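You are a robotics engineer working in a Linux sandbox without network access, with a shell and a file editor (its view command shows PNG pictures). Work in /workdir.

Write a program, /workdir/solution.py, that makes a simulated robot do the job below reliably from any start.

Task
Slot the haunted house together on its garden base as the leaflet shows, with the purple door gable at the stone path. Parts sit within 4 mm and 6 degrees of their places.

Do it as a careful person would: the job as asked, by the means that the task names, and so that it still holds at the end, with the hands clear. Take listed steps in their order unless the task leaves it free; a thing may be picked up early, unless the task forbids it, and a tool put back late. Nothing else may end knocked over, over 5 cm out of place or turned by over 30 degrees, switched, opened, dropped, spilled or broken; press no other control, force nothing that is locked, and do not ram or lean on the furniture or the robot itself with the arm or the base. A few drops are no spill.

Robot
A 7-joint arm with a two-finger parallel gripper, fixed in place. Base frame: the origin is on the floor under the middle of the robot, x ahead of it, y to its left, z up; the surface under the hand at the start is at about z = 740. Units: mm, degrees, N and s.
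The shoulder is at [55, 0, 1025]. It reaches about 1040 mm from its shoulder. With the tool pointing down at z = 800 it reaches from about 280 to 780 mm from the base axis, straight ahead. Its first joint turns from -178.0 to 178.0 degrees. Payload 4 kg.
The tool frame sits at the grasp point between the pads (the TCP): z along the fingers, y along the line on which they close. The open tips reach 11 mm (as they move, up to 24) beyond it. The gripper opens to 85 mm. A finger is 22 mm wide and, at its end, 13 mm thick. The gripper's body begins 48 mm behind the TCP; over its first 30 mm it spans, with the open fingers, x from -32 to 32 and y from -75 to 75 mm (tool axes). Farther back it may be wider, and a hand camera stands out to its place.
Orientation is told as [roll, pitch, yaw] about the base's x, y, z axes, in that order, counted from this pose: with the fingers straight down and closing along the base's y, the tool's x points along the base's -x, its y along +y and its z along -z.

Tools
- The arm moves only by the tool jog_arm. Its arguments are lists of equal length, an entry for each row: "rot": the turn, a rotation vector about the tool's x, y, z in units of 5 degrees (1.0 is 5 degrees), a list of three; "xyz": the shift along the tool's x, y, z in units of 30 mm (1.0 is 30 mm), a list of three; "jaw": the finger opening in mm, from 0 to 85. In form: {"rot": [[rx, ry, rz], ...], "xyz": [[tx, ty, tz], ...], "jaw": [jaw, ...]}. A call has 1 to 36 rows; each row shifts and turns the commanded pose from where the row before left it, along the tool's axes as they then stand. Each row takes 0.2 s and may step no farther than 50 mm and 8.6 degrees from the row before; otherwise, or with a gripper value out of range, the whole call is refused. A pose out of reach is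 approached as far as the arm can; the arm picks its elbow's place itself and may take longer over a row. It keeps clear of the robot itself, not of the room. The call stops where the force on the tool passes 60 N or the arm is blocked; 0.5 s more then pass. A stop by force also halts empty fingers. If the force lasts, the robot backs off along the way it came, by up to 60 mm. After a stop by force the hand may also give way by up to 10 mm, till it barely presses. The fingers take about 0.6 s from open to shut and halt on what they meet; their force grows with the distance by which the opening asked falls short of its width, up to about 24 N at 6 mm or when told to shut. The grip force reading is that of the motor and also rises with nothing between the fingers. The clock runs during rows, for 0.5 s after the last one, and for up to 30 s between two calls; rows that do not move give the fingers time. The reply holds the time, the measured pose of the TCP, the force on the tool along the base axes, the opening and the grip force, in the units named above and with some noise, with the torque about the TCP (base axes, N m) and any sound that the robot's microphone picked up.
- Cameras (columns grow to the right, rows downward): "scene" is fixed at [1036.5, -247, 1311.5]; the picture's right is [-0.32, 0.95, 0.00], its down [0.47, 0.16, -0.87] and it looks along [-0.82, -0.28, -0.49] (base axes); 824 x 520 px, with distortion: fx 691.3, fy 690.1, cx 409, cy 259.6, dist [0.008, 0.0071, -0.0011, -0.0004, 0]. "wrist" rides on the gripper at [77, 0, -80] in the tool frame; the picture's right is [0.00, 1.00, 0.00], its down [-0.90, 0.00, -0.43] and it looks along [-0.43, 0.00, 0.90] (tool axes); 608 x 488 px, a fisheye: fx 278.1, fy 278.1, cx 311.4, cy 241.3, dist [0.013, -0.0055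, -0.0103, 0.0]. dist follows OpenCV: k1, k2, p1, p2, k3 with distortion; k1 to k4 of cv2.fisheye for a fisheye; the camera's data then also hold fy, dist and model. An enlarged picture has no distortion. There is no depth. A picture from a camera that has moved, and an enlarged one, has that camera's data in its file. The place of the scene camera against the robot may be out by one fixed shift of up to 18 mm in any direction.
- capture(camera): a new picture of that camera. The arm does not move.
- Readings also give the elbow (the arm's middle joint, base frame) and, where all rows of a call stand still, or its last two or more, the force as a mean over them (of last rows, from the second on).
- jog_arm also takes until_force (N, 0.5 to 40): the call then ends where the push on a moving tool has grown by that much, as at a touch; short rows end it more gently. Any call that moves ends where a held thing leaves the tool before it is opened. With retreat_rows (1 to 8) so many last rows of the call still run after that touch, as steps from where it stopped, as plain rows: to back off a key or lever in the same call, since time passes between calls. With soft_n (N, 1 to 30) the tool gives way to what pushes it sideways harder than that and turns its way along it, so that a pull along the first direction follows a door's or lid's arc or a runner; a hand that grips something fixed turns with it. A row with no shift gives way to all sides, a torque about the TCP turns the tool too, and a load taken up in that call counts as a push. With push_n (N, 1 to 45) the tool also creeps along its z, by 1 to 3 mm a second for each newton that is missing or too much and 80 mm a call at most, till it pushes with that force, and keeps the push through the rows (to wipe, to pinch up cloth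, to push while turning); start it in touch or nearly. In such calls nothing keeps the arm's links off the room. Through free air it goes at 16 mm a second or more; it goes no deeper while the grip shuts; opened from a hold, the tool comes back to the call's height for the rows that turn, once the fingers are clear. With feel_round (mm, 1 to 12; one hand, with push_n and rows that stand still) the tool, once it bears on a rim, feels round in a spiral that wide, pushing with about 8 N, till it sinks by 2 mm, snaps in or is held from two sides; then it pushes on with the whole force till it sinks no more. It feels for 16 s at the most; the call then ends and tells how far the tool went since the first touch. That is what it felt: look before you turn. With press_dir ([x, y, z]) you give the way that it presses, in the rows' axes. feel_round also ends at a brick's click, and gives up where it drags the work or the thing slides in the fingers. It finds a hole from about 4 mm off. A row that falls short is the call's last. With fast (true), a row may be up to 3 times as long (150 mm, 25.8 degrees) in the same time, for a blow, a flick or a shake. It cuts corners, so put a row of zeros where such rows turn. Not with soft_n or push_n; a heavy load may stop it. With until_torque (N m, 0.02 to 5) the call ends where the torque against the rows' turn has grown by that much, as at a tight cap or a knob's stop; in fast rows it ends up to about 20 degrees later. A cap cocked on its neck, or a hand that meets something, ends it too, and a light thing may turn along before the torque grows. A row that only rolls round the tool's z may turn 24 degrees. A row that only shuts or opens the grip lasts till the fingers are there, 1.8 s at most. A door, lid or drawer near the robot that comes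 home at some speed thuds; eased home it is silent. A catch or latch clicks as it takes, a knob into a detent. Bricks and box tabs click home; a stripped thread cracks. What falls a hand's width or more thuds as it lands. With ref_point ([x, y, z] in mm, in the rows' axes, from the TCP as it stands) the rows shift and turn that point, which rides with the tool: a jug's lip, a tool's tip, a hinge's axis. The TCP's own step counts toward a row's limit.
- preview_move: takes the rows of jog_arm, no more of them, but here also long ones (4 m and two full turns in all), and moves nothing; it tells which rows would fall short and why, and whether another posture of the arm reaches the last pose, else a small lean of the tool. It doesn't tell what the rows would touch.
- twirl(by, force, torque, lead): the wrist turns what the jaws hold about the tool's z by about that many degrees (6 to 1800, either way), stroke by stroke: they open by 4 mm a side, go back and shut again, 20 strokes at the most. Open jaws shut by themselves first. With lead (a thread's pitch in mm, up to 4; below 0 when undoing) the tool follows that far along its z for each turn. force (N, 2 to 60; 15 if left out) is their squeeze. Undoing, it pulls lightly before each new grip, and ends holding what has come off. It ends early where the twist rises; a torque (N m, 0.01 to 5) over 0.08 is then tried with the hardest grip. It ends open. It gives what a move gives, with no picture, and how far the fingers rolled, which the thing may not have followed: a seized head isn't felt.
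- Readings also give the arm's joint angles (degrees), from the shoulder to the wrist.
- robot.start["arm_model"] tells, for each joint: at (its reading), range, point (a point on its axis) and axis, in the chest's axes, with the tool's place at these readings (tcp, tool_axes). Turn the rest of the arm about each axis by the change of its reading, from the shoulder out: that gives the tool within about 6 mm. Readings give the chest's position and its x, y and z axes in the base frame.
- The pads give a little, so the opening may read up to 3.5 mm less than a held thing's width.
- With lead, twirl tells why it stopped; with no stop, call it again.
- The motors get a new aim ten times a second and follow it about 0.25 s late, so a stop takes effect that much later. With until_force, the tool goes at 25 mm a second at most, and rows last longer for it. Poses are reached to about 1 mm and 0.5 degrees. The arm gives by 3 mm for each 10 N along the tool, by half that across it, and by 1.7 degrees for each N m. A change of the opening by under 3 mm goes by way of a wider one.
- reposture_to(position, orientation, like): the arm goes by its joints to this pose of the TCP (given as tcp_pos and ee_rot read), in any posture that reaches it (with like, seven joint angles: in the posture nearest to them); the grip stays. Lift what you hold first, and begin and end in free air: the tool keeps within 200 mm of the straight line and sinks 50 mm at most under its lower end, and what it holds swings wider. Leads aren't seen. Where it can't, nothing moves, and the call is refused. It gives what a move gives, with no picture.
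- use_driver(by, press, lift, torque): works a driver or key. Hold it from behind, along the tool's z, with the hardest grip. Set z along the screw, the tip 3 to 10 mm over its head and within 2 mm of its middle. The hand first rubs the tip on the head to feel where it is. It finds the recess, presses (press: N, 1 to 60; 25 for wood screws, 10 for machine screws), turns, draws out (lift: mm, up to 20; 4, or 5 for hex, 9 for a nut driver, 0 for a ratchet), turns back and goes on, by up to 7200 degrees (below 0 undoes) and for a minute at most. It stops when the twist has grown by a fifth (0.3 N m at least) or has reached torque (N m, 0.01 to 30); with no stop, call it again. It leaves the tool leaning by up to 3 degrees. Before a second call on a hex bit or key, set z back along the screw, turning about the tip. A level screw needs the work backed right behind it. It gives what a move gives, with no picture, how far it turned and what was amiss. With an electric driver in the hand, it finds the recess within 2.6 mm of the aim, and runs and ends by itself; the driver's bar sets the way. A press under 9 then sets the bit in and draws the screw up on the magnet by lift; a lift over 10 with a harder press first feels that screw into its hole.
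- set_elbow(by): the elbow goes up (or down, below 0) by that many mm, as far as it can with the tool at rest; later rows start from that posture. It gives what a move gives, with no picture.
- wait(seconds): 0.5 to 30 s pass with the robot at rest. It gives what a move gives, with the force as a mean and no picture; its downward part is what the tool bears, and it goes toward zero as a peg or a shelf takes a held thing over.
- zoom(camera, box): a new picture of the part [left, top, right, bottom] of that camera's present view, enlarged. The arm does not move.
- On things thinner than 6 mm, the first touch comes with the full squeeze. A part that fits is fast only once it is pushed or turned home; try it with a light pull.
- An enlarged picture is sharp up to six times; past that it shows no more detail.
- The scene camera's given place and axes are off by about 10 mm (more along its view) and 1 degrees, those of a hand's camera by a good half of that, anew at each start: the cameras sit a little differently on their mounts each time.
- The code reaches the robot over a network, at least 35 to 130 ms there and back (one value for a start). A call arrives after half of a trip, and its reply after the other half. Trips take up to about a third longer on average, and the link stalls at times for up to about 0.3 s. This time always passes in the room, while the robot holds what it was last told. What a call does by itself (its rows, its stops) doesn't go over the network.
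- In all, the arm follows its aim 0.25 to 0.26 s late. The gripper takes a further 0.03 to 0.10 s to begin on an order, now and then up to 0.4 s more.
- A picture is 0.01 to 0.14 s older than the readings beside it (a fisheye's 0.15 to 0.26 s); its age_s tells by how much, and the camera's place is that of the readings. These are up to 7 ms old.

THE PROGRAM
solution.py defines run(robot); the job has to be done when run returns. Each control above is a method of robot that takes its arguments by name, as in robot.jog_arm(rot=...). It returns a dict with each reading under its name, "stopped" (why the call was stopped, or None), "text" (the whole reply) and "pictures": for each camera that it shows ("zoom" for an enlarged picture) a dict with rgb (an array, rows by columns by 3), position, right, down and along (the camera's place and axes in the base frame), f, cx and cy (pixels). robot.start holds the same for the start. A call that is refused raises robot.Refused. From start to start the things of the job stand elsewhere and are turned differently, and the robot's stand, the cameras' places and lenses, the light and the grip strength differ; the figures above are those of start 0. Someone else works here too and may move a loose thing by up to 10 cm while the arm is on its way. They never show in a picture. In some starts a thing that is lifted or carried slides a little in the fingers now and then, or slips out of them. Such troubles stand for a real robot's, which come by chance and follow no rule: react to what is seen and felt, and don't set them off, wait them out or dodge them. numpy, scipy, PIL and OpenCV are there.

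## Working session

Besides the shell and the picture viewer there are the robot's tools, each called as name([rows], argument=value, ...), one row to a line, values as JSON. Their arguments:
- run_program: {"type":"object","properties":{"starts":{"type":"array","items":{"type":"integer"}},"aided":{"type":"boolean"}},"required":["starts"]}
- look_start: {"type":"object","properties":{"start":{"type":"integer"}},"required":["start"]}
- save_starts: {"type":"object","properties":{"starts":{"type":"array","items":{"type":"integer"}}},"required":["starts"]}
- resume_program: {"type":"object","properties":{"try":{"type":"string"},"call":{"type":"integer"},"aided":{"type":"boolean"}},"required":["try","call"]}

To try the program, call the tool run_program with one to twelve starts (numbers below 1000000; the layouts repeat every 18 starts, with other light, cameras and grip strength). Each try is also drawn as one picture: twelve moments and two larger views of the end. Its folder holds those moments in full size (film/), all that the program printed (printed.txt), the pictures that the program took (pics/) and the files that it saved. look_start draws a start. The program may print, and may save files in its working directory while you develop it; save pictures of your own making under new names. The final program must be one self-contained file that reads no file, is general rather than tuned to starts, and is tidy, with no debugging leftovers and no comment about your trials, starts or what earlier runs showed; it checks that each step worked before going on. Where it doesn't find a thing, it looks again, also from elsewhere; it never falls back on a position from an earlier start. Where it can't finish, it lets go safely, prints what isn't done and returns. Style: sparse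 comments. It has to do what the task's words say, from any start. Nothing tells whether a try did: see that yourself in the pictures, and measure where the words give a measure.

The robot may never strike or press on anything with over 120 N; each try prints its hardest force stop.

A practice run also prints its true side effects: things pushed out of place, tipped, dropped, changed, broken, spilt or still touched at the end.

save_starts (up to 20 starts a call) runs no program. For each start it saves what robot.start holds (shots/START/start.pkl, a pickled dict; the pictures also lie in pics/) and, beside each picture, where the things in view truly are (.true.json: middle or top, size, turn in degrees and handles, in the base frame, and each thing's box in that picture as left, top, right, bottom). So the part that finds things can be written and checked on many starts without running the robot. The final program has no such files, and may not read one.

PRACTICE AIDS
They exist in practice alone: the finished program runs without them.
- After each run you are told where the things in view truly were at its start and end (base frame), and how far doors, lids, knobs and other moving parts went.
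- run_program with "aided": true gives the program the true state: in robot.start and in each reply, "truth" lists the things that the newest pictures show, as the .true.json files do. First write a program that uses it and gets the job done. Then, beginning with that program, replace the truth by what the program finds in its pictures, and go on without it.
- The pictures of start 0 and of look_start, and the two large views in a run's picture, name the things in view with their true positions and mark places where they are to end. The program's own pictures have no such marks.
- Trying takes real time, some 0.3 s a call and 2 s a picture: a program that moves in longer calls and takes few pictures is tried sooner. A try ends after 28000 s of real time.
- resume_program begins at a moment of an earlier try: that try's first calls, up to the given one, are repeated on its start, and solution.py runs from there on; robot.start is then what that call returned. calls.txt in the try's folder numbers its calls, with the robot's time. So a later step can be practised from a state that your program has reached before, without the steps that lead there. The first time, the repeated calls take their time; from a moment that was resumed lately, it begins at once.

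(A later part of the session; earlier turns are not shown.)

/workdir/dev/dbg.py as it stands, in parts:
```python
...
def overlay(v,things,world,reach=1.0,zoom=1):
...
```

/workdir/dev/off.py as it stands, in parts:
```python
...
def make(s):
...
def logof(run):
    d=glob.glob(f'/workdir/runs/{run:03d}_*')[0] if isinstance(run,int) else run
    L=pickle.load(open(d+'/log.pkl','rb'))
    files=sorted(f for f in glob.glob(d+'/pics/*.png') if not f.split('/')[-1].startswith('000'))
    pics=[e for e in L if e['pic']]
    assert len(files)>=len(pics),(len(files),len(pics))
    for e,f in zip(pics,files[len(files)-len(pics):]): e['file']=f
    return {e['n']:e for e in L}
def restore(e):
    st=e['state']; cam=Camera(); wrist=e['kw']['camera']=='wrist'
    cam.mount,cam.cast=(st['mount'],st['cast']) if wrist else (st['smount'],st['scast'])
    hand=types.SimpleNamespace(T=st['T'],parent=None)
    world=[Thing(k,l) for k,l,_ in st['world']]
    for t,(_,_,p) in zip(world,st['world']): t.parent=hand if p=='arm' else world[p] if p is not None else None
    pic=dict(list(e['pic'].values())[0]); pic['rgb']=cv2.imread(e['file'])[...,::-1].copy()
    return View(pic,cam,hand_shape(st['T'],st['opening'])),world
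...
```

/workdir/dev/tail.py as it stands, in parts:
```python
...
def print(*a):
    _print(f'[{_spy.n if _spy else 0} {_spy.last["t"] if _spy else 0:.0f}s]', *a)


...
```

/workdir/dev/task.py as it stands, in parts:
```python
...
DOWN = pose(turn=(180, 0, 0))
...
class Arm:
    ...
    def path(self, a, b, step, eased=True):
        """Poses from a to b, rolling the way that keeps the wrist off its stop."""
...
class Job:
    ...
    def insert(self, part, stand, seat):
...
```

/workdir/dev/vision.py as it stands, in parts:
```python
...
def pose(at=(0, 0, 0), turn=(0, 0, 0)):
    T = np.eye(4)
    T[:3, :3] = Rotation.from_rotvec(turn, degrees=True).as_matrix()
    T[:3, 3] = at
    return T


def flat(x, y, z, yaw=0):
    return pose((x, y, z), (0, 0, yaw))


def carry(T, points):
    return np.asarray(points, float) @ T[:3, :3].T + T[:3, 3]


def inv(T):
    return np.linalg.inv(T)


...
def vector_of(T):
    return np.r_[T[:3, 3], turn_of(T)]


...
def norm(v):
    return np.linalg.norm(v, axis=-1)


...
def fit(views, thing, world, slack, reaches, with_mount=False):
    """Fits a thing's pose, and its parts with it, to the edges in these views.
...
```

```bash
cd /workdir && cat dev/tail.py dev/mk.sh dev/off.py dev/slip.py; ls runs; ls dev
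```

```text
# ======== debugging only
import pickle, time, traceback
np.set_printoptions(suppress=True, linewidth=200)
_LOG = []
_SEEN = {}


class _Spy:
    def __init__(self, robot):
        self._r, self.start, self.Refused, self.n, self.last = robot, robot.start, robot.Refused, 0, robot.start

    def __getattr__(self, name):
        def call(**kw):
            r = getattr(self._r, name)(**kw)
            self.n += 1
            if 'tcp_pos' in r:
                self.last = r
            if r.get('stopped') and 'as much as was asked' not in r['stopped']:
                print('    !!', r['stopped'])
            for line in r['text'].split('\n'):
                if any(w in line for w in ('sound', 'heard', 'micro', 'thud', 'click', 'short', 'left the')):
                    print('    !!', self.n, line[:250])
            _LOG.append(dict(state=_state() if r['pictures'] else None, n=self.n, name=name, kw=kw, last={k: v for k, v in self.last.items() if k not in ('pictures', 'text', 'truth')}, text=r['text'],
                             truth=r.get('truth'), pic={c: {k: v for k, v in p.items() if k != 'rgb'} for c, p in r['pictures'].items()}))
            return r
        return call


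_JOB = []
_init = Job.__init__


def _new_init(self, robot):
    _JOB.append(self)
    _init(self, robot)


Job.__init__ = _new_init


def _state():
    j = _JOB[-1]
    return dict(mount=j.wrist.mount, cast=j.wrist.cast, smount=j.scene.mount, scast=j.scene.cast, T=j.arm.T, opening=j.arm.now['opening'],
                world=[(t.kind, t.local, j.world.index(t.parent) if t.parent in j.world else 'arm' if t.parent else None) for t in j.world])


_NAMES = {'tree': 'bare tree', 'side': 'house side', 'roof': 'house roof'}


def hook(job, what):
    truth = _LOG[-1]['truth']
    if truth and job.held:
        p = job.held
        c = corners(p)
        mid = carry(p.T, (c.min(0) + c.max(0)) / 2)
        ts = [t for t in truth if t['name'] == _NAMES.get(p.kind, p.kind)]
        if ts:
            t = min(ts, key=lambda t: norm(mid - t['centre']))
            d = (mid - job.arm.offset - t['centre']) @ p.T[:3, :3]
            tilt = np.degrees(np.arccos(min(1, p.T[2, 2])))
            if d[2] > 4 or d[2] < -4:
                p.put(raised(p.T, -d[2]), job.arm)
            print('     truth: est-true', d.round(1), 'tilt est/true', round(tilt, 1), t['tilt'], '<<<<<' if norm(d) > 2.2 or abs(tilt - t['tilt']) > 1.6 else '')


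_print = print
_spy = None


def print(*a):
    _print(f'[{_spy.n if _spy else 0} {_spy.last["t"] if _spy else 0:.0f}s]', *a)


_run = run


def run(robot):
    global _spy
    _spy = _Spy(robot)
    t = time.time()
    try:
        _run(_spy)
    except Exception:
        _print(traceback.format_exc())
    finally:
        pickle.dump(_LOG, open('log.pkl', 'wb'))
        _print('real', round(time.time() - t), 'cpu', round(time.process_time()))
#!/bin/bash
cd /workdir
if [ "$1" = final ]; then cat dev/vision.py dev/task.py | grep -v '#DEBUG' > solution.py; else cat dev/vision.py dev/task.py dev/tail.py > solution.py; fi
python3 -m py_compile solution.py
import sys, json, pickle, glob, types
import numpy as np
np.set_printoptions(suppress=True, linewidth=200)
src=open('/workdir/dev/vision.py').read()+open('/workdir/dev/task.py').read()
exec(src)
def truth(s):
    out=[]
    for f in glob.glob(f'/workdir/shots/{s}/pics/*.true.json'):
        for t in json.load(open(f))['things']:
            if not any(o['name']==t['name'] and o['centre']==t['centre'] for o in out): out.append(t)
    return out
def make(s):
    st=pickle.load(open(f'/workdir/shots/{s}/start.pkl','rb'))
    job=Job(types.SimpleNamespace(start=st))
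    tr=truth(s); by=lambda n:[t for t in tr if t['name']==n]
    b=by('garden base')[0]
    job.base=Thing('base',flat(*b['centre'][:2],756,b['yaw'])); job.world.append(job.base)
    for load,names in zip(RACKS,[('window gable','bare tree'),('door gable','ghost')]):
        T=None
        for n,k in zip(names,(load[0],[l for l in load if l[0] in('tree','ghost')][0])):
            if by(n): t=by(n)[0]; T=flat(*t['centre'][:2],756,t['yaw'])@flat(0,-k[1],0)
        if T is None: print('no rack',s,names); continue
        rack=Thing('rack',T); job.world+=[rack]+[Thing(kind,flat(0,y,z),rack) for kind,y,z in load]
    r=by('house roof')[0]
    job.world.append(Thing('roof',flat(*r['centre'][:2],740,r['yaw'])))
    return job,tr

def logof(run):
    d=glob.glob(f'/workdir/runs/{run:03d}_*')[0] if isinstance(run,int) else run
    L=pickle.load(open(d+'/log.pkl','rb'))
    files=sorted(f for f in glob.glob(d+'/pics/*.png') if not f.split('/')[-1].startswith('000'))
    pics=[e for e in L if e['pic']]
    assert len(files)>=len(pics),(len(files),len(pics))
    for e,f in zip(pics,files[len(files)-len(pics):]): e['file']=f
    return {e['n']:e for e in L}
def restore(e):
    st=e['state']; cam=Camera(); wrist=e['kw']['camera']=='wrist'
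    cam.mount,cam.cast=(st['mount'],st['cast']) if wrist else (st['smount'],st['scast'])
    hand=types.SimpleNamespace(T=st['T'],parent=None)
    world=[Thing(k,l) for k,l,_ in st['world']]
    for t,(_,_,p) in zip(world,st['world']): t.parent=hand if p=='arm' else world[p] if p is not None else None
    pic=dict(list(e['pic'].values())[0]); pic['rgb']=cv2.imread(e['file'])[...,::-1].copy()
    return View(pic,cam,hand_shape(st['T'],st['opening'])),world
from dbg import overlay
import pickle,sys,numpy as np
from scipy.spatial.transform import Rotation as R
np.set_printoptions(suppress=True,linewidth=200)
def trace(d,only=False):
    L=pickle.load(open(d+'/log.pkl','rb')); prev=None
    for e in L:
        r=e['last']
        if e['name']!='jog_arm' or not e['truth']: continue
        if e['kw']['jaw'][-1]>0: prev=None; continue
        M=R.from_euler('xyz',r['ee_rot'],degrees=True).as_matrix()@np.diag([-1,1,-1])
        ts=[t for t in e['truth'] if t['name'] in('window gable','door gable','house side','bare tree','ghost','house roof')]
        if not ts: continue
        t=min(ts,key=lambda t:np.linalg.norm(np.array(t['centre'])-r['tcp_pos']))
        rel=(np.array(t['centre'])-r['tcp_pos'])@M
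        if np.linalg.norm(rel)>120 or r['opening']<1: rel=rel*np.nan
        ch=prev is not None and np.linalg.norm(rel-prev)>2.2
        if not only or ch: print(d[5:],e['n'],r['t'],t['name'],rel.round(1),'tilt',t['tilt'],'z',r['tcp_pos'][2],'open',r['opening'],r['gripper_force'],r['contact_force'],len(e['kw']['jaw']),'uf' if 'until_force' in e['kw'] else '', '<<< %s'%(rel-prev).round(1) if ch else '', (r['stopped'] or '')[:40])
        prev=rel
if __name__=='__main__':
    only=sys.argv[1]=='-c'
    for d in sys.argv[1+only:]: trace(d,only)
002_start1
003_start1
004_start7
005_start7
006_start7
007_start7
008_start7
009_start7
010_start16
011_start0
011_start10
011_start15
011_start9
012_start1
012_start11
012_start12
012_start13
012_start14
012_start2
012_start3
012_start4
012_start5
012_start6
012_start8
012_start9
dbg.py
exp_drag.py
fit1.py
fit2.py
fit3.py
head.py
hs.npy
lib.py
m.png
m2.png
mk.sh
mont.py
off.py
r_bare_tree.png
r_door_gable.png
r_ghost.png
r_house_side.png
r_window_gable.png
reach.py
slip.py
survey.py
sv0.png
sv1.png
t1.py
t2.py
t3.py
t4.py
t5.py
t6.py
t7.py
tail.py
task.py
task_v1.py
v1.py
v2.py
vision.py
wv0.png
wv1.png
x.npy
```

```bash
cd /workdir && python3 dev/slip.py -c runs/011_* runs/012_* | cut -c1-220; ls runs/012_start13; cat runs/012_start13/printed.txt | cut -c1-200 | head -80
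```

```text
011_start0 19 38.0 window gable [-1.6 -0.  62.7] tilt 0 z 873.7 open 4.3 20.5 [0.6, -0.4, -0.1] 5 uf <<< [-1.8 -0.3 18. ] 
011_start0 20 42.4 window gable [-1.8  0.3 68.3] tilt 1 z 1002.3 open 4.3 20.0 [-0.8, 0.5, -0.4] 19  <<< [-0.1  0.3  5.6] 
011_start10 139 223.9 house side [ 1.3  0.1 36.3] tilt 1 z 959.3 open 3.9 32.1 [-0.3, -0.8, 0.5] 36  <<< [ 0.8 -0.4  5.4] 
011_start10 172 277.3 house roof [ 1.6 -0.3 52.2] tilt 0 z 988.2 open 19.5 35.9 [-0.6, 0.7, -0.6] 22  <<< [ 0.7 -0.5  5.8] 
011_start10 234 378.2 bare tree [-7.7  0.7 43.1] tilt 0 z 839.7 open 4.3 33.0 [-2.0, 1.1, 3.0] 32 uf <<< [-3.6  0.7 21.9] 
011_start10 240 384.6 bare tree [-7.3  0.1 29.6] tilt 1 z 826.4 open 4.3 32.0 [-0.3, 2.7, 3.4] 4  <<< [  3.5  -0.7 -10.1] stopped in row 4: the arm was blocked; t
012_start12 48 76.5 door gable [-29.7  -0.3  46.6] tilt 0 z 873.3 open 3.8 37.4 [0.6, 0.5, -0.8] 5 uf <<< [-5.6 -0.4  8.8] 
012_start12 49 80.7 door gable [-30.8  -0.1  50.6] tilt 2 z 1004.2 open 3.8 38.0 [-0.4, -0.7, -0.7] 18  <<< [-1.1  0.2  3.9] 
012_start2 123 160.1 door gable [-0.   0.  50.6] tilt 3 z 879.5 open 3.7 20.4 [-0.5, 0.3, 0.2] 5  <<< [1.3 0.1 6.1] 
012_start2 128 164.6 door gable [ 4.4 -0.3 61.6] tilt 1 z 872.0 open 3.7 20.3 [0.8, -0.5, 0.4] 14 uf <<< [ 4.9 -0.1 11.8] stopped in row 6: the force on the tool 
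012_start2 175 239.9 house side [ 0.2  0.3 34.6] tilt 0 z 957.6 open 3.9 19.9 [0.3, 0.2, -0.8] 25  <<< [0.4 0.5 3.4] 
012_start2 204 281.6 house roof [ 0.9 -0.1 51.8] tilt 0 z 987.8 open 19.7 24.3 [-1.0, -0.4, -1.1] 21  <<< [ 0.1 -0.5  5.2] 
012_start4 120 191.8 house side [-0.8  0.1 34.1] tilt 0 z 959.1 open 4.0 24.4 [-0.7, -0.8, -0.2] 23  <<< [-0.7  0.3  2.4] 
012_start4 176 277.1 ghost [ 1.2  0.2 25.6] tilt 0 z 979.6 open 4.1 23.9 [-0.7, -0.4, 0.5] 21  <<< [ 0.9 -0.1  2.7] 
012_start9 132 213.1 house roof [-0.  -0.3 48.9] tilt 1 z 988.9 open 19.8 27.6 [-0.3, 0.7, -1.0] 28  <<< [0.1 0.1 2.9] 
012_start9 160 251.1 ghost [-3.9 -0.  24.8] tilt 1 z 980.1 open 4.3 24.3 [0.7, 0.7, -0.5] 22  <<< [-0.7 -0.1  3.1] 
calls.txt
film
film.png
log.pkl
pics
printed.txt
solution.py
[9 14s] calib 0.91 [0.18 0.16 0.2  0.   0.   0.15] [ 223.06 -609.32  756.18    0.      0.    172.59] [ 6.74 -2.43 -2.69 -0.71 -0.04  0.62] [ 0.81 -0.39  0.49] [ 0.11 -0.05  0.05]
[10 14s] find base 0.88 0.57 [ 184.  -622.1  756.2    0.     0.   173.4]
[10 14s]   scene 0.96 [-28.8  17.9  -0.5  -0.7   0.8   0.7]
[10 14s] find rack 0.45 0.69 [  11.7 -507.1  756.2    0.     0.   175.7]
[10 14s] find rack 0.41 0.84 [ 433.6 -512.9  756.2    0.     0.   173.5]
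[10 14s] find roof 0.67 0.76 [ 203.  -409.8  740.2    0.     0.    96.8]
[10 14s] plan window gable cost 12 lean 4 stretch 602 699 twist 91 67
[12 24s]   relocate rack 0.87 [-1.19  4.1   0.    0.    0.   -0.  ]
[14 25s]   relocate rack 0.89 [-0.32  0.13  0.    0.    0.    0.02]
[17 31s]   grip 4.0 34.7 [ 0.23 -1.02 -0.6   0.2  -0.1  -0.04]
[18 31s]   hold 0.49 [0.49] [-0.4  -1.38 -0.    0.13  0.15 -0.66]
[18 31s]      truth: est-true [ 0.2 -1.8 -0.1] tilt est/true 0.2 0 
[21 36s]   relocate base 0.95 [-1.16  0.33  0.    0.    0.   -0.02]
[23 42s]   relocate base 0.82 [-1.37  0.35  0.    0.    0.   -0.02]
[25 42s]   scene 0.56 [-28.9  17.6   1.8  -0.7   0.8   0.8]
[25 42s]   hold 0.27 [0.27 0.18 0.16 0.17 0.13 0.14 0.09] [-0.63  0.06  0.82  0.02  0.25 -0.33]
[25 42s]      truth: est-true [-0.3 -1.8  0.3] tilt est/true 0.2 0 
[29 48s]   entry [0.12 0.14 2.93] [-0.05  0.19 -0.22]
[30 50s]   down True [-0.51  0.66 12.33 -0.05  0.19 -0.22] [0.6, 0.3, 0.4]
[31 50s]   relocate base 0.82 [ 0.09 -0.28  0.    0.    0.    0.05]
[33 50s]   scene 0.54 [-27.2  18.8   2.2  -0.7   0.7   0.8]
[33 50s]   hold 0.56 [0.56 0.27 0.21 0.28 0.2  0.19 0.15] [ 0.41 -0.27  5.97 -0.18 -1.09 -0.14]
[33 50s]      truth: est-true [-0.8 -1.3  6.2] tilt est/true 0.9 0 <<<<<
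[33 50s]   seated True [-0.12  0.7  12.06 -0.23 -0.9  -0.41]
[35 53s]   relocate base 0.82 [0.1  0.14 0.   0.   0.   0.  ]
[37 53s]   scene 0.57 [-27.3  18.3   1.6  -0.7   0.7   0.8]
[37 53s]   hold 0.30 [0.3  0.15 0.17 0.22 0.18 0.24 0.22] [-1.02 -0.11  4.01  0.21  0.89 -0.13]
[37 53s]      truth: est-true [-1.6 -1.5  4.6] tilt est/true 0.0 0 <<<<<
[38 56s]   entry [-0.29 -0.21  4.46] [-0.02 -0.02 -0.14]
[39 57s]   down True [ 0.52  0.51 11.46 -0.02 -0.02 -0.04] [-0.1, -0.3, -0.5]
[40 57s]   relocate base 0.82 [-0.09 -0.21  0.    0.    0.   -0.  ]
[42 57s]   scene 0.73 [-30.9  18.2  -1.4  -0.8   0.8   0.7]
[42 57s]   hold 0.22 [0.22 0.19 0.12 0.13 0.14 0.1  0.1 ] [ 0.41 -0.08  2.2  -0.13  0.21 -0.  ]
[42 57s]      truth: est-true [-0.6 -1.8  1.6] tilt est/true 0.3 0 <<<<<
[42 57s]   seated True [ 1.02  0.64 13.66 -0.15  0.2  -0.04]
[44 61s]   relocate base 0.83 [ 0.17 -0.08  0.    0.    0.   -0.02]
[46 61s]   scene 0.99 [-17.1  15.8   5.3  -0.9   0.2   1. ]
[46 61s]   hold 0.30 [0.3  0.25 0.19 0.15 0.09 0.1  0.11] [-1.41 -0.06  3.69  0.28  0.49 -0.36]
[46 61s]      truth: est-true [-2.  -2.1  5.5] tilt est/true 0.7 0 <<<<<
[49 65s]   entry [-0.32  1.29  3.17] [ 0.04 -0.02  0.13]
[50 67s]   down True [ 0.07  1.33 12.07  0.04 -0.02  0.13] [-0.2, 0.5, 1.0]
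[51 67s]   relocate base 0.82 [-0.22  0.1   0.    0.    0.   -0.  ]
[53 67s]   scene 0.99 [-16.1  15.9   5.4  -0.9   0.1   1. ]
[53 67s]   hold 0.28 [0.28 0.18 0.18 0.19 0.15 0.13 0.14] [-0.64 -0.02  3.86  0.05  0.44 -0.17]
[53 67s]      truth: est-true [-1.7 -2.4  3.9] tilt est/true 0.4 1 <<<<<
[53 67s]   seated True [-0.35  1.21 15.93  0.09  0.42 -0.04]
[55 70s]   relocate base 0.82 [0.12 0.14 0.   0.   0.   0.01]
[57 70s]   scene 0.98 [-15.8  15.7   5.4  -0.9   0.1   1. ]
[57 70s]   hold 0.40 [0.4  0.2  0.15 0.14 0.13 0.12 0.13] [ 0.13  0.03  3.34 -0.18 -0.82 -0.21]
[57 70s]      truth: est-true [-2.1 -2.3  7.1] tilt est/true 0.4 1 <<<<<
[58 74s]   entry [ 0.07 -0.77  3.05] [ 0.09 -0.19 -0.27]
[59 75s]   down True [ 0.06 -0.91 12.25  0.19 -0.19 -0.28] [-0.4, 0.5, 0.4]
[60 75s]   relocate base 0.82 [ 0.18 -0.24  0.    0.    0.   -0.03]
[62 75s]   scene 0.99 [-15.9  15.7   5.4  -0.9   0.1   1. ]
[62 75s]   hold 0.48 [0.48 0.22 0.18 0.19 0.16 0.15 0.07] [ 0.53 -0.08  5.67 -0.11 -0.62  0.09]
[62 75s]      truth: est-true [-2.  -2.5  5.9] tilt est/true 0.8 1 <<<<<
[62 75s]   seated True [ 0.36 -0.78 12.03  0.09 -0.82 -0.16]
[64 78s]   relocate base 0.87 [-0.1   0.47  0.    0.    0.    0.02]
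[66 78s]   scene 0.99 [-16.2  15.7   5.6  -0.9   0.1   1. ]
[66 78s]   hold 0.48 [0.48 0.28 0.24 0.19 0.15 0.15 0.16] [-0.2  -0.07  6.15  0.05 -0.28  0.05]
[66 78s]      truth: est-true [-3.3 -2.4  6. ] tilt est/true 1.1 1 <<<<<
[69 84s]   entry [0.67 1.49 2.86] [-0.1  -0.   -0.11]
[70 85s]   down True [-0.14  2.31 12.06 -0.1  -0.   -0.11] [-0.5, 0.4, 1.6]
[71 85s]   relocate base 0.89 [ 0.01 -0.3   0.    0.    0.   -0.  ]
[73 85s]   scene 0.99 [-16.   15.8   5.5  -0.9   0.1   1. ]
[73 85s]   hold 0.31 [0.31 0.29 0.21 0.21 0.19 0.15 0.13] [ 0.61  0.03 -2.15  0.02 -0.15 -0.19]
[73 85s]      truth: est-true [-3.1 -2.  -2.1] tilt est/true 0.2 0 <<<<<
[73 85s]   seated True [ 0.46  2.64  9.91 -0.08 -0.15 -0.29]
[75 88s]   relocate base 0.89 [-0.07 -0.21  0.    0.    0.   -0.01]
[77 88s]   scene 0.98 [-16.1  15.5   5.3  -0.9   0.1   1. ]
[77 88s]   hold 0.28 [0.28 0.24 0.19 0.16 0.16 0.15 0.12] [-0.41 -0.14  3.92  0.01  1.28  0.07]
[77 88s]      truth: est-true [-1.8 -2.5  2.4] tilt est/true 1.1 0 <<<<<
[78 91s]   entry [-0.38 -1.48  2.38] [-0.03  0.02 -0.1 ]
[79 93s]   down True [-0.09 -1.34 13.88 -0.03  0.02 -0.1 ] [0.1, -0.6, 0.2]
[80 93s]   relocate base 0.86 [0.08 0.29 0.   0.   0.   0.01]
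[82 93s]   scene 0.99 [-16.2  15.8   5.5  -0.9   0.1   1. ]
[82 93s]   hold 0.46 [0.46 0.2  0.15 0.15 0.15 0.14 0.11] [-0.05  0.18  4.29 -0.08 -1.03 -0.05]
[82 93s]      truth: est-true [-3.  -1.7  6.2] tilt est/true 1.0 1 <<<<<
[82 93s]   seated True [-0.2  -1.44 12.02 -0.11 -1.01 -0.17]
[84 96s]   relocate base 0.89 [ 0.01 -0.18  0.    0.    0.   -0.02]
```

```bash
cd /workdir && cat dev/dbg.py dev/mont.py; cat > dev/t8.py <<'E'
import sys; sys.path.insert(0,'/workdir/dev')
from off import *
L=logof(sys.argv[1]); 
ims=[]
for n in map(int,sys.argv[2:]):
    v,w=restore(L[n]); print(n,L[n]['file'],v.rgb.shape)
    print(L[n]['kw'])
E
python3 dev/t8.py runs/012_start13 18 24 25 33; grep -h calib runs/012_*/printed.txt runs/011_*/printed.txt
```

```text
import numpy as np, cv2
def overlay(v,things,world,reach=1.0,zoom=1):
    im=cv2.resize(np.ascontiguousarray(v.picture['rgb'][...,::-1]),None,fx=zoom,fy=zoom)
    e=v.outline(things,world)
    if len(e):
        at,_=v.across(e); spot,out,scale,ok=v.match(e,reach)
        for a,s,k,sc in zip(at,spot,ok,scale):
            good=k and np.linalg.norm(a-s)<max(1,.45*sc)
            P=lambda q:tuple(int(x) for x in np.rint((q+.5)*zoom-.5))
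            cv2.circle(im,P(a),1,(0,255,0) if good else (0,255,255) if k else (0,0,255),-1)
            if k and not good: cv2.line(im,P(a),P(s),(0,255,255))
    return im
import sys,cv2,numpy as np
out,cols,w,h=sys.argv[1],int(sys.argv[2]),int(sys.argv[3]),int(sys.argv[4])
ims=[]
for f in sys.argv[5:]:
    im=cv2.imread(f); s=min(w/im.shape[1],h/im.shape[0]); im=cv2.resize(im,None,fx=s,fy=s,interpolation=cv2.INTER_AREA if s<1 else cv2.INTER_CUBIC)
    c=np.zeros((h,w,3),np.uint8); c[:im.shape[0],:im.shape[1]]=im[:h,:w]
    cv2.putText(c,f.split('/')[-1],(3,14),0,.45,(0,255,255),1); ims.append(c)
while len(ims)%cols: ims.append(np.zeros((h,w,3),np.uint8))
cv2.imwrite(out,np.vstack([np.hstack(ims[i:i+cols]) for i in range(0,len(ims),cols)]))
18 runs/012_start13/pics/022_zoom.png (608, 608, 3)
{'camera': 'wrist', 'box': [247, 144, 347, 244]}
24 runs/012_start13/pics/030_zoom.png (608, 608, 3)
{'camera': 'wrist', 'box': [245, 143, 345, 243]}
25 runs/012_start13/pics/031_zoom.png (517, 824, 3)
{'camera': 'scene', 'box': [230, 201, 454, 342]}
33 runs/012_start13/pics/040_zoom.png (517, 824, 3)
{'camera': 'scene', 'box': [233, 205, 451, 342]}
[9 15s] calib 0.97 [0.16 0.1  0.22 0.   0.   0.17] [ 378.53 -553.48  756.08    0.      0.     79.61] [-0.83  2.01 -5.52  0.21  0.57  0.07] [ 0.84 -0.13  0.2 ] [ 0.08 -0.01 -0.12]
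[9 14s] calib 0.96 [0.2  0.05 0.18 0.   0.   0.13] [ 317.07 -608.65  755.38   -0.     -0.   -168.98] [ 1.13 -2.11  0.59  0.38 -0.26  0.61] [-0.76 -0.14 -0.25] [ 0.04 -0.02 -0.02]
[9 16s] calib 0.97 [0.24 0.07 0.19 0.   0.   0.15] [ 312.4  -562.26  754.61   -0.     -0.   -177.99] [ 3.06 -1.91  0.59  0.4   0.35 -0.32] [-0.77  0.24 -1.19] [ 0.11 -0.04 -0.03]
[9 14s] calib 0.91 [0.18 0.16 0.2  0.   0.   0.15] [ 223.06 -609.32  756.18    0.      0.    172.59] [ 6.74 -2.43 -2.69 -0.71 -0.04  0.62] [ 0.81 -0.39  0.49] [ 0.11 -0.05  0.05]
[9 15s] calib 0.91 [0.11 0.2  0.23 0.   0.   0.19] [ 320.51 -602.94  755.11    0.      0.     97.33] [ -1.35  -3.8  -11.4    0.28   0.15  -0.05] [-0.54  0.63 -0.66] [ 0.07 -0.03  0.07]
[9 15s] calib 0.88 [0.21 0.15 0.21 0.   0.   0.14] [ 274.6  -572.83  755.75    0.      0.      4.74] [ 2.76  0.34  4.01  0.76 -0.24  0.9 ] [-0.66 -0.71 -0.33] [ 0.03  0.01 -0.08]
[9 15s] calib 0.87 [0.19 0.09 0.23 0.   0.   0.14] [ 366.95 -566.32  754.66   -0.     -0.   -177.61] [-1.35  0.4   2.34  0.32  0.29  0.19] [-0.64  0.72 -1.11] [ 0.12 -0.03  0.05]
[9 15s] calib 0.94 [0.15 0.03 0.17 0.   0.   0.13] [ 217.45 -609.02  755.12   -0.     -0.   -173.06] [ 4.98  0.63 -9.09 -0.66  0.13  1.29] [-0.61  0.5  -0.44] [0.09 0.   0.28]
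[9 15s] calib 0.97 [0.15 0.04 0.17 0.   0.   0.12] [ 221.45 -615.76  755.74   -0.     -0.   -174.54] [-7.89 -1.86  4.55  0.14 -0.13 -0.37] [-0.29  1.28  0.67] [ 0.07 -0.01  0.13]
[9 15s] calib 0.96 [0.13 0.06 0.16 0.   0.   0.11] [ 600.49 -369.03  756.57   -0.     -0.   -131.89] [ 8.55 -3.04 12.17  0.29 -0.85  0.35] [-0.27  0.84  0.46] [ 0.07 -0.05  0.01]
[9 14s] calib 0.92 [0.21 0.17 0.2  0.   0.   0.15] [ 308.95 -619.89  755.37    0.      0.    168.96] [ 2.39  1.66  0.21  0.09  0.45 -0.29] [-1.04 -0.4   0.12] [ 0.07 -0.03  0.  ]
[10 23s] calib 0.92 [0.19 0.05 0.19 0.   0.   0.13] [ 574.6  -363.65  756.78   -0.     -0.   -132.81] [-4.74 -4.02 -1.79  0.16 -0.45 -0.55] [ 0.28 -0.47  0.24] [ 0.08 -0.04  0.02]
[9 14s] calib 0.98 [0.1  0.17 0.18 0.   0.   0.13] [ 326.44 -487.8   755.15    0.      0.    175.46] [ 2.98  2.25 23.27 -0.24 -0.04 -0.4 ] [ 0.56 -1.05 -1.11] [ 0.09 -0.01  0.1 ]
[9 16s] calib 0.95 [0.09 0.2  0.21 0.   0.   0.18] [ 189.11 -660.16  755.74    0.      0.    -89.7 ] [-0.33  0.11  0.97  0.22  0.68 -0.56] [-0.49 -0.73 -0.19] [ 0.06 -0.03 -0.1 ]
[9 16s] calib 0.9 [0.14 0.04 0.18 0.   0.   0.13] [ 261.12 -656.29  756.45   -0.     -0.   -168.07] [-2.19  5.29 -1.3   0.57 -0.49  0.59] [-0.96  0.11  0.68] [ 0.06 -0.   -0.04]
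```

```bash
cd /workdir && cat > dev/t8.py <<'E'
import sys; sys.path.insert(0,'/workdir/dev')
from off import *
L=logof(sys.argv[1]); 
ims=[]
for n in map(int,sys.argv[2:]):
    v,w=restore(L[n]); 
    held=[t for t in w if t.parent is not None and not isinstance(t.parent,Thing)]
    im=overlay(v,held if held and L[n]['kw']['camera']=='wrist' and L[n]['kw']['box'][2]-L[n]['kw']['box'][0]<130 else w,w,2.5)
    cv2.imwrite(f'/tmp/o{n}.png',im); ims.append(f'/tmp/o{n}.png')
import os
os.system('python3 /workdir/dev/mont.py /workdir/dev/m.png 2 760 608 '+' '.join(ims))
E
python3 dev/t8.py runs/012_start13 18 24 25 23
```

```text
(no output)
```

View /workdir/dev/m.png

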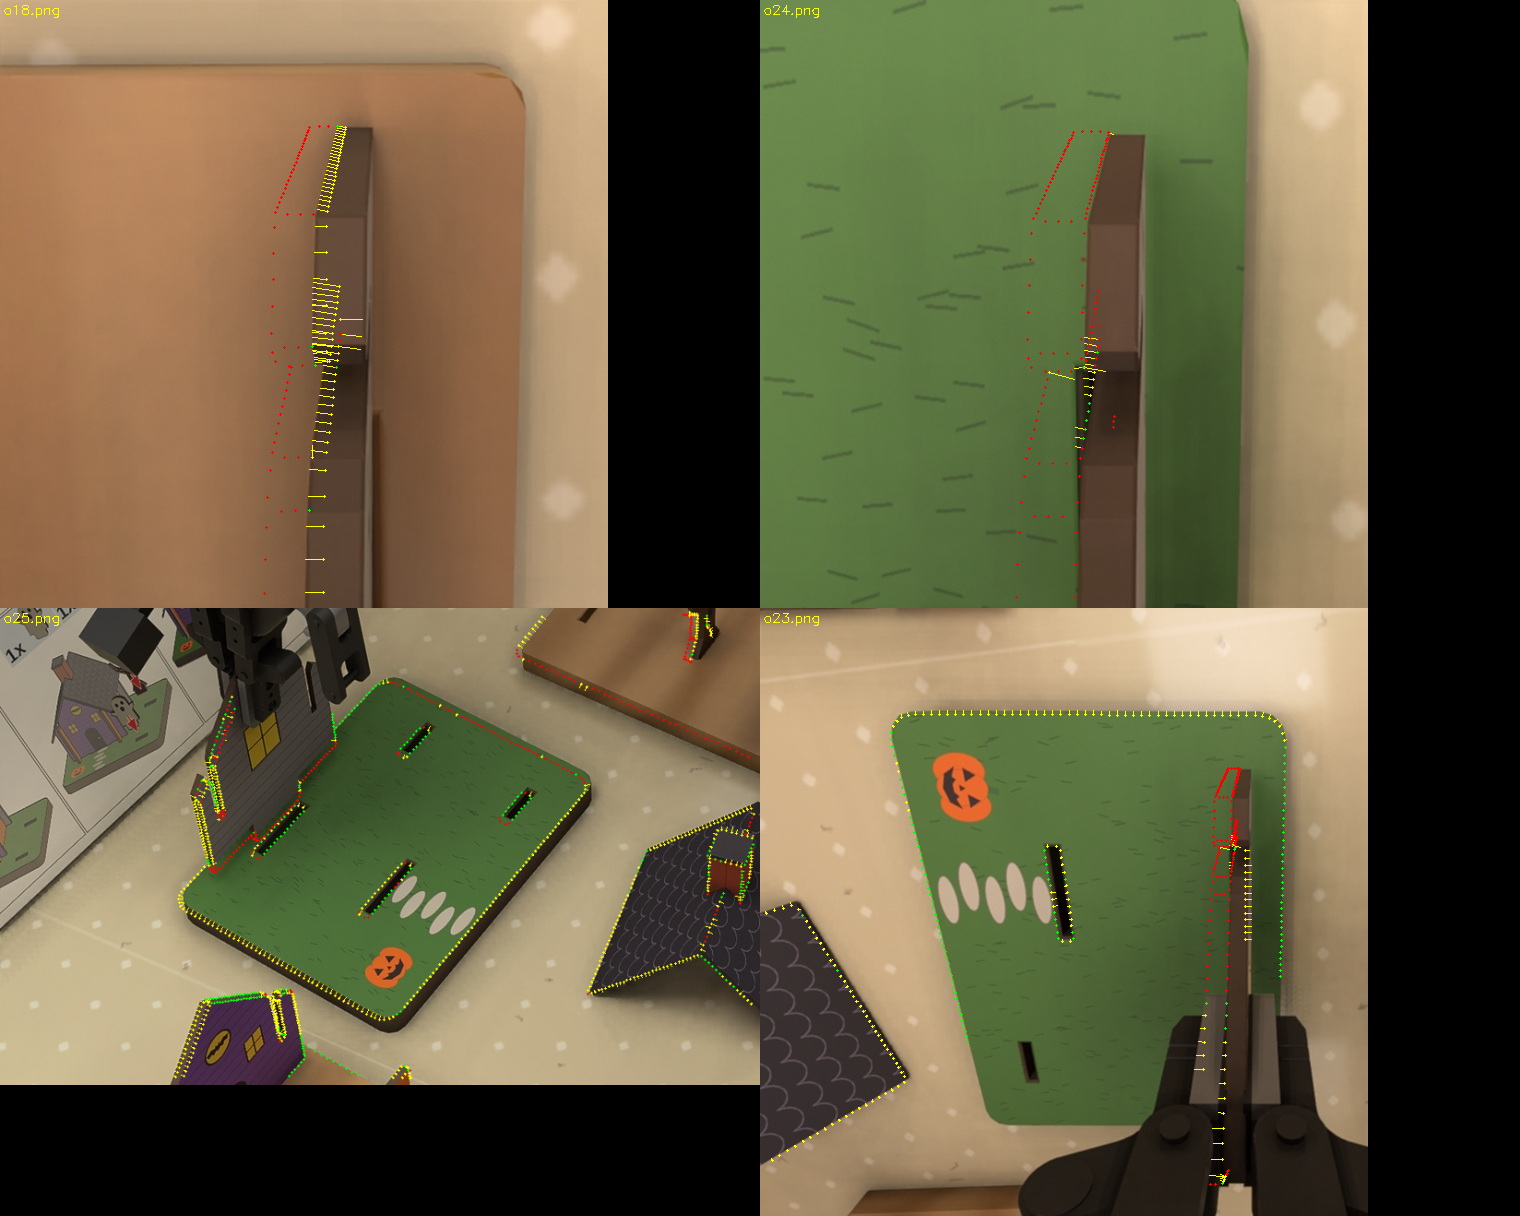

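```bash
cd /workdir && cat > dev/t9.py <<'E'
import sys; sys.path.insert(0,'/workdir/dev')
from off import *
for d in sys.argv[1:]:
    L=logof(d)
    ns=[n for n,e in L.items() if e['name']=='zoom' and e['kw']['camera']=='wrist']
    cal=ns[:3]
    # first base close-ups while holding the first part
    later=[n for n in ns[3:] if L[n]['kw']['box'][2]-L[n]['kw']['box'][0]>140 and any(p=='arm' for _,_,p in L[n]['state']['world'])][:2]
    v,w=restore(L[later[-1]]); cam=v.camera; base=w[0]
    tb=[t for t in L[cal[0]]['truth'] if t['name']=='garden base'][0]
    print(d,cal,later,'true',tb['centre'],tb['yaw'])
    m0=cam.mount.copy(); b0=base.local.copy()
    for sel in (cal,cal+later):
        vs=[restore(L[n])[0] for n in sel]
        for x in vs: x.camera=cam
        cam.mount=m0; base.local=b0
        world=[base]+[t for t in w if t.parent is not None and not isinstance(t.parent,Thing)]
        vs[-1].blockers+= [(p,t.T) for t in world[1:] for p in t.prisms] if sel is not cal else []
        if sel is not cal: 
            w2=restore(L[later[0]])[1]; vs[-2].blockers+=[(p,t.T) for t in w2 if t.parent is not None and not isinstance(t.parent,Thing) for p in t.prisms]
        for it in range(3):
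            sh,doubt=fit(vs,base,[base],[20,20,15,0,0,10],[3,2,1,1],with_mount=True)
        print('   ',round(sh,2),vector_of(base.T).round(2),vector_of(cam.mount).round(2),[round(fit([x],base,[base],[1e-3,0,0,0,0,0],[1])[0],2) for x in vs])
E
python3 dev/t9.py runs/012_start13 runs/012_start2 runs/012_start4 runs/012_start12 runs/012_start6 runs/012_start1; grep -h -A1 -m1 ' hold' runs/012_start{13,2,4,12,6,1}/printed.txt
```

```text
runs/012_start13 [3, 6, 9] [21, 23] true [224.0, -608.0, 748.0] 174.0
    0.91 [ 223.03 -609.34  756.18    0.      0.    172.56] [ 6.82 -2.45 -2.68 -0.72 -0.05  0.64] [np.float64(0.9), np.float64(0.9), np.float64(0.92)]
    0.89 [ 224.22 -608.61  756.06    0.      0.    173.38] [ 3.31 -0.47 -3.06 -0.36  0.41 -0.07] [np.float64(0.83), np.float64(0.87), np.float64(0.93), np.float64(0.95), np.float64(0.87)]
runs/012_start2 [3, 6, 9] [22, 24] true [276.0, -571.0, 748.0] 5.0
    0.88 [ 274.57 -572.85  755.74    0.      0.      4.72] [ 2.82  0.33  4.03  0.75 -0.25  0.92] [np.float64(0.9), np.float64(0.95), np.float64(0.79)]
    0.83 [ 275.82 -572.17  754.98    0.      0.      5.3 ] [ 2.33  0.98  4.45  0.9  -0.27  0.25] [np.float64(0.89), np.float64(0.8), np.float64(0.8), np.float64(0.93), np.float64(0.7)]
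runs/012_start4 [3, 6, 9] [32, 34] true [219.0, -609.0, 748.0] -172.0
    0.94 [ 217.43 -609.02  755.13   -0.     -0.   -173.08] [ 5.07  0.63 -9.09 -0.66  0.12  1.31] [np.float64(0.89), np.float64(0.99), np.float64(0.94)]
    0.93 [ 218.36 -608.77  754.99   -0.     -0.   -172.34] [ 2.54  0.82 -8.99 -0.61  0.44  0.63] [np.float64(0.91), np.float64(0.98), np.float64(0.96), np.float64(0.98), np.float64(0.81)]
runs/012_start12 [3, 6, 9] [22, 24] true [314.0, -562.0, 748.0] -178.0
    0.97 [ 312.4  -562.26  754.61   -0.     -0.   -177.99] [ 3.06 -1.91  0.6   0.4   0.35 -0.32] [np.float64(0.95), np.float64(0.98), np.float64(0.98)]
    0.96 [ 312.8  -562.1   754.69   -0.     -0.   -177.77] [ 2.96 -1.91  0.78  0.39  0.34 -0.56] [np.float64(0.95), np.float64(0.98), np.float64(0.98), np.float64(0.99), np.float64(0.87)]
runs/012_start6 [3, 6, 9] [20, 22] true [601.0, -369.0, 748.0] -132.0
    0.96 [ 600.49 -369.04  756.56   -0.     -0.   -131.91] [ 8.61 -3.05 12.18  0.29 -0.86  0.37] [np.float64(0.95), np.float64(0.98), np.float64(0.96)]
    0.91 [ 600.62 -368.64  756.38   -0.     -0.   -131.55] [ 7.47 -2.71 12.23  0.37 -0.72  0.03] [np.float64(0.94), np.float64(0.97), np.float64(0.96), np.float64(0.99), np.float64(0.68)]
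runs/012_start1 [3, 6, 9] [20, 22] true [378.0, -553.0, 748.0] 79.0
    0.97 [ 378.54 -553.47  756.09    0.      0.     79.62] [-0.87  2.02 -5.53  0.21  0.57  0.06] [np.float64(0.97), np.float64(0.97), np.float64(0.97)]
    0.93 [ 378.46 -553.66  755.39    0.      0.     79.6 ] [-0.44  1.67 -4.5   0.19  0.52  0.08] [np.float64(0.91), np.float64(0.96), np.float64(0.97), np.float64(0.96), np.float64(0.86)]
[18 31s]   hold 0.49 [0.49] [-0.4  -1.38 -0.    0.13  0.15 -0.66]
[18 31s]      truth: est-true [ 0.2 -1.8 -0.1] tilt est/true 0.2 0 
--
[18 36s]   hold 0.35 [0.35] [ 0.71  0.74  0.   -0.55 -0.01  0.32]
[18 36s]      truth: est-true [0.6 1.6 0.3] tilt est/true 0.4 0 
--
[29 58s]   hold 0.94 [0.94] [-0.38  1.44 -0.   -0.01  0.12 -0.79]
[29 58s]      truth: est-true [ 0.3  1.8 -0.2] tilt est/true 0.3 0 
--
[19 34s]   hold 0.95 [0.95] [ 0.14  0.81 -0.    0.02  0.19 -0.44]
[19 34s]      truth: est-true [0.7 0.7 0. ] tilt est/true 0.3 0 
--
[17 33s]   hold 0.95 [0.95] [ 1.19  0.31  0.   -0.28 -0.01 -0.22]
[17 33s]      truth: est-true [-0.5  1.   0.4] tilt est/true 0.4 0 
--
[17 32s]   hold 0.93 [0.93] [-0.03  0.33 -0.    0.03  0.09  0.05]
[17 32s]      truth: est-true [-0.3  0.7  0.1] tilt est/true 0.2 0 
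```

```bash
cd /workdir && cat > dev/t10.py <<'E'
import sys; sys.path.insert(0,'/workdir/dev')
from off import *
job,tr=make(7); lens=job.arm.lens
def cov(stations,yaw=30):
    base=flat(0,0,0,yaw); pts=np.array([(x,y,0) for x in(-100,100) for y in(-75,75)]+[(-28,56,0),(68,30,0)])
    Ts=[flat(o,a,h,t)@DOWN@pose(turn=(0,l,0)) for o,a,t,l,h in stations]
    def f(x):
        out=[]
        for T in Ts:
            C=T@lens@pose(x[6:9],x[9:]); q=carry(inv(C),carry(base@pose(x[:3],x[3:6]),pts))
            ang=np.degrees(np.arccos(q[:,2]/norm(q)))
            out.append((q/norm(q)[:,None]*d0[len(out)][:,None]).ravel())
        return np.concatenate(out)
    d0=[norm(carry(inv(T@lens),carry(base,pts))) for T in Ts]
    ang=[np.degrees(np.arccos(carry(inv(T@lens),carry(base,pts))[:,2]/d)).max().round() for T,d in zip(Ts,d0)]
    free=[0,1,2,5,6,7,8,9,10,11]
    J=np.stack([(f(0.01*np.eye(12)[k])-f(np.zeros(12)))/0.01 for k in free],1)/0.3
    C=np.linalg.inv(J.T@J+np.diag(np.array([20,20,15,10,8,8,8,1.5,1.5,1.5])**-2.))
    res=[]
    for p in [(50,0,40),(0,0,0),(0,0,110)]:
        g=lambda x:carry(lens@pose(x[:3],x[3:])@inv(lens),p)
        G=np.stack([(g(0.01*np.eye(6)[k])-g(np.zeros(6)))/0.01 for k in range(6)],1)
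        res.append(np.sqrt(np.diag(G@C[4:,4:]@G.T)).round(2))
    print(np.sqrt(np.diag(C)).round(2),*res,ang)
cov([(-110,110,100,0,205),(-40,0,0,22,205),(-110,-110,-100,0,205)])
cov([(-110,110,100,0,205),(-40,0,0,22,205),(-110,-110,-100,0,205),(-100,100,0,0,170),(-100,-100,0,0,170)])
cov([(-110,110,100,0,205),(-100,100,0,0,170),(-100,-100,0,0,170),(-110,-110,-100,0,205)])
cov([(-80,0,100,0,170),(-60,100,0,0,170),(-60,-100,0,0,170),(-80,0,-100,0,170)])
cov([(-80,0,100,0,170),(-60,100,0,0,170),(-40,0,0,22,205),(-60,-100,0,0,170),(-80,0,-100,0,170)])
cov([(-100,60,100,0,205),(-60,100,0,0,170),(-40,0,0,22,205),(-60,-100,0,0,170),(-100,-60,-100,0,205)])
cov([(-40,40,100,0,170),(-60,100,0,0,170),(-100,0,0,22,170),(-60,-100,0,0,170),(-40,-40,-100,0,170)])
print(lens.round(2), DOWN.round())
E
python3 dev/t10.py
```

```text
[0.3  0.5  0.51 0.39 1.53 0.61 0.51 0.1  0.2  0.36] [0.33 1.27 0.57] [0.4  0.96 0.54] [0.23 0.89 0.54] [np.float64(32.0), np.float64(25.0), np.float64(33.0)]
[0.1  0.1  0.41 0.05 0.28 0.35 0.36 0.05 0.05 0.04] [0.21 0.18 0.4 ] [0.24 0.21 0.4 ] [0.16 0.12 0.4 ] [np.float64(32.0), np.float64(25.0), np.float64(33.0), np.float64(59.0), np.float64(58.0)]
[0.12 0.13 7.06 0.06 0.29 3.05 6.38 0.05 0.05 0.05] [0.21 0.19 7.06] [0.25 0.21 7.06] [0.16 0.13 7.06] [np.float64(32.0), np.float64(59.0), np.float64(58.0), np.float64(33.0)]
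[0.09 0.09 7.06 0.06 0.32 3.06 6.38 0.08 0.06 0.05] [0.24 0.2  7.06] [0.29 0.23 7.06] [0.15 0.12 7.06] [np.float64(41.0), np.float64(53.0), np.float64(51.0), np.float64(37.0)]
[0.08 0.08 0.45 0.05 0.31 0.49 0.38 0.08 0.06 0.05] [0.22 0.19 0.47] [0.27 0.22 0.43] [0.14 0.12 0.43] [np.float64(41.0), np.float64(53.0), np.float64(25.0), np.float64(51.0), np.float64(37.0)]
[0.09 0.09 0.42 0.05 0.31 0.43 0.37 0.06 0.05 0.05] [0.23 0.21 0.43] [0.27 0.23 0.41] [0.16 0.14 0.41] [np.float64(32.0), np.float64(53.0), np.float64(25.0), np.float64(51.0), np.float64(33.0)]
[0.08 0.08 0.39 0.06 0.34 0.41 0.37 0.07 0.06 0.05] [0.21 0.21 0.42] [0.26 0.24 0.4 ] [0.14 0.12 0.4 ] [np.float64(30.0), np.float64(53.0), np.float64(37.0), np.float64(51.0), np.float64(29.0)]
[[ -0.    -0.9   -0.43  76.5 ]
 [  1.    -0.    -0.     0.1 ]
 [  0.    -0.43   0.9  -79.8 ]
 [  0.     0.     0.     1.  ]] [[ 1.  0.  0.  0.]
 [ 0. -1. -0.  0.]
 [ 0.  0. -1.  0.]
 [ 0.  0.  0.  1.]]
```

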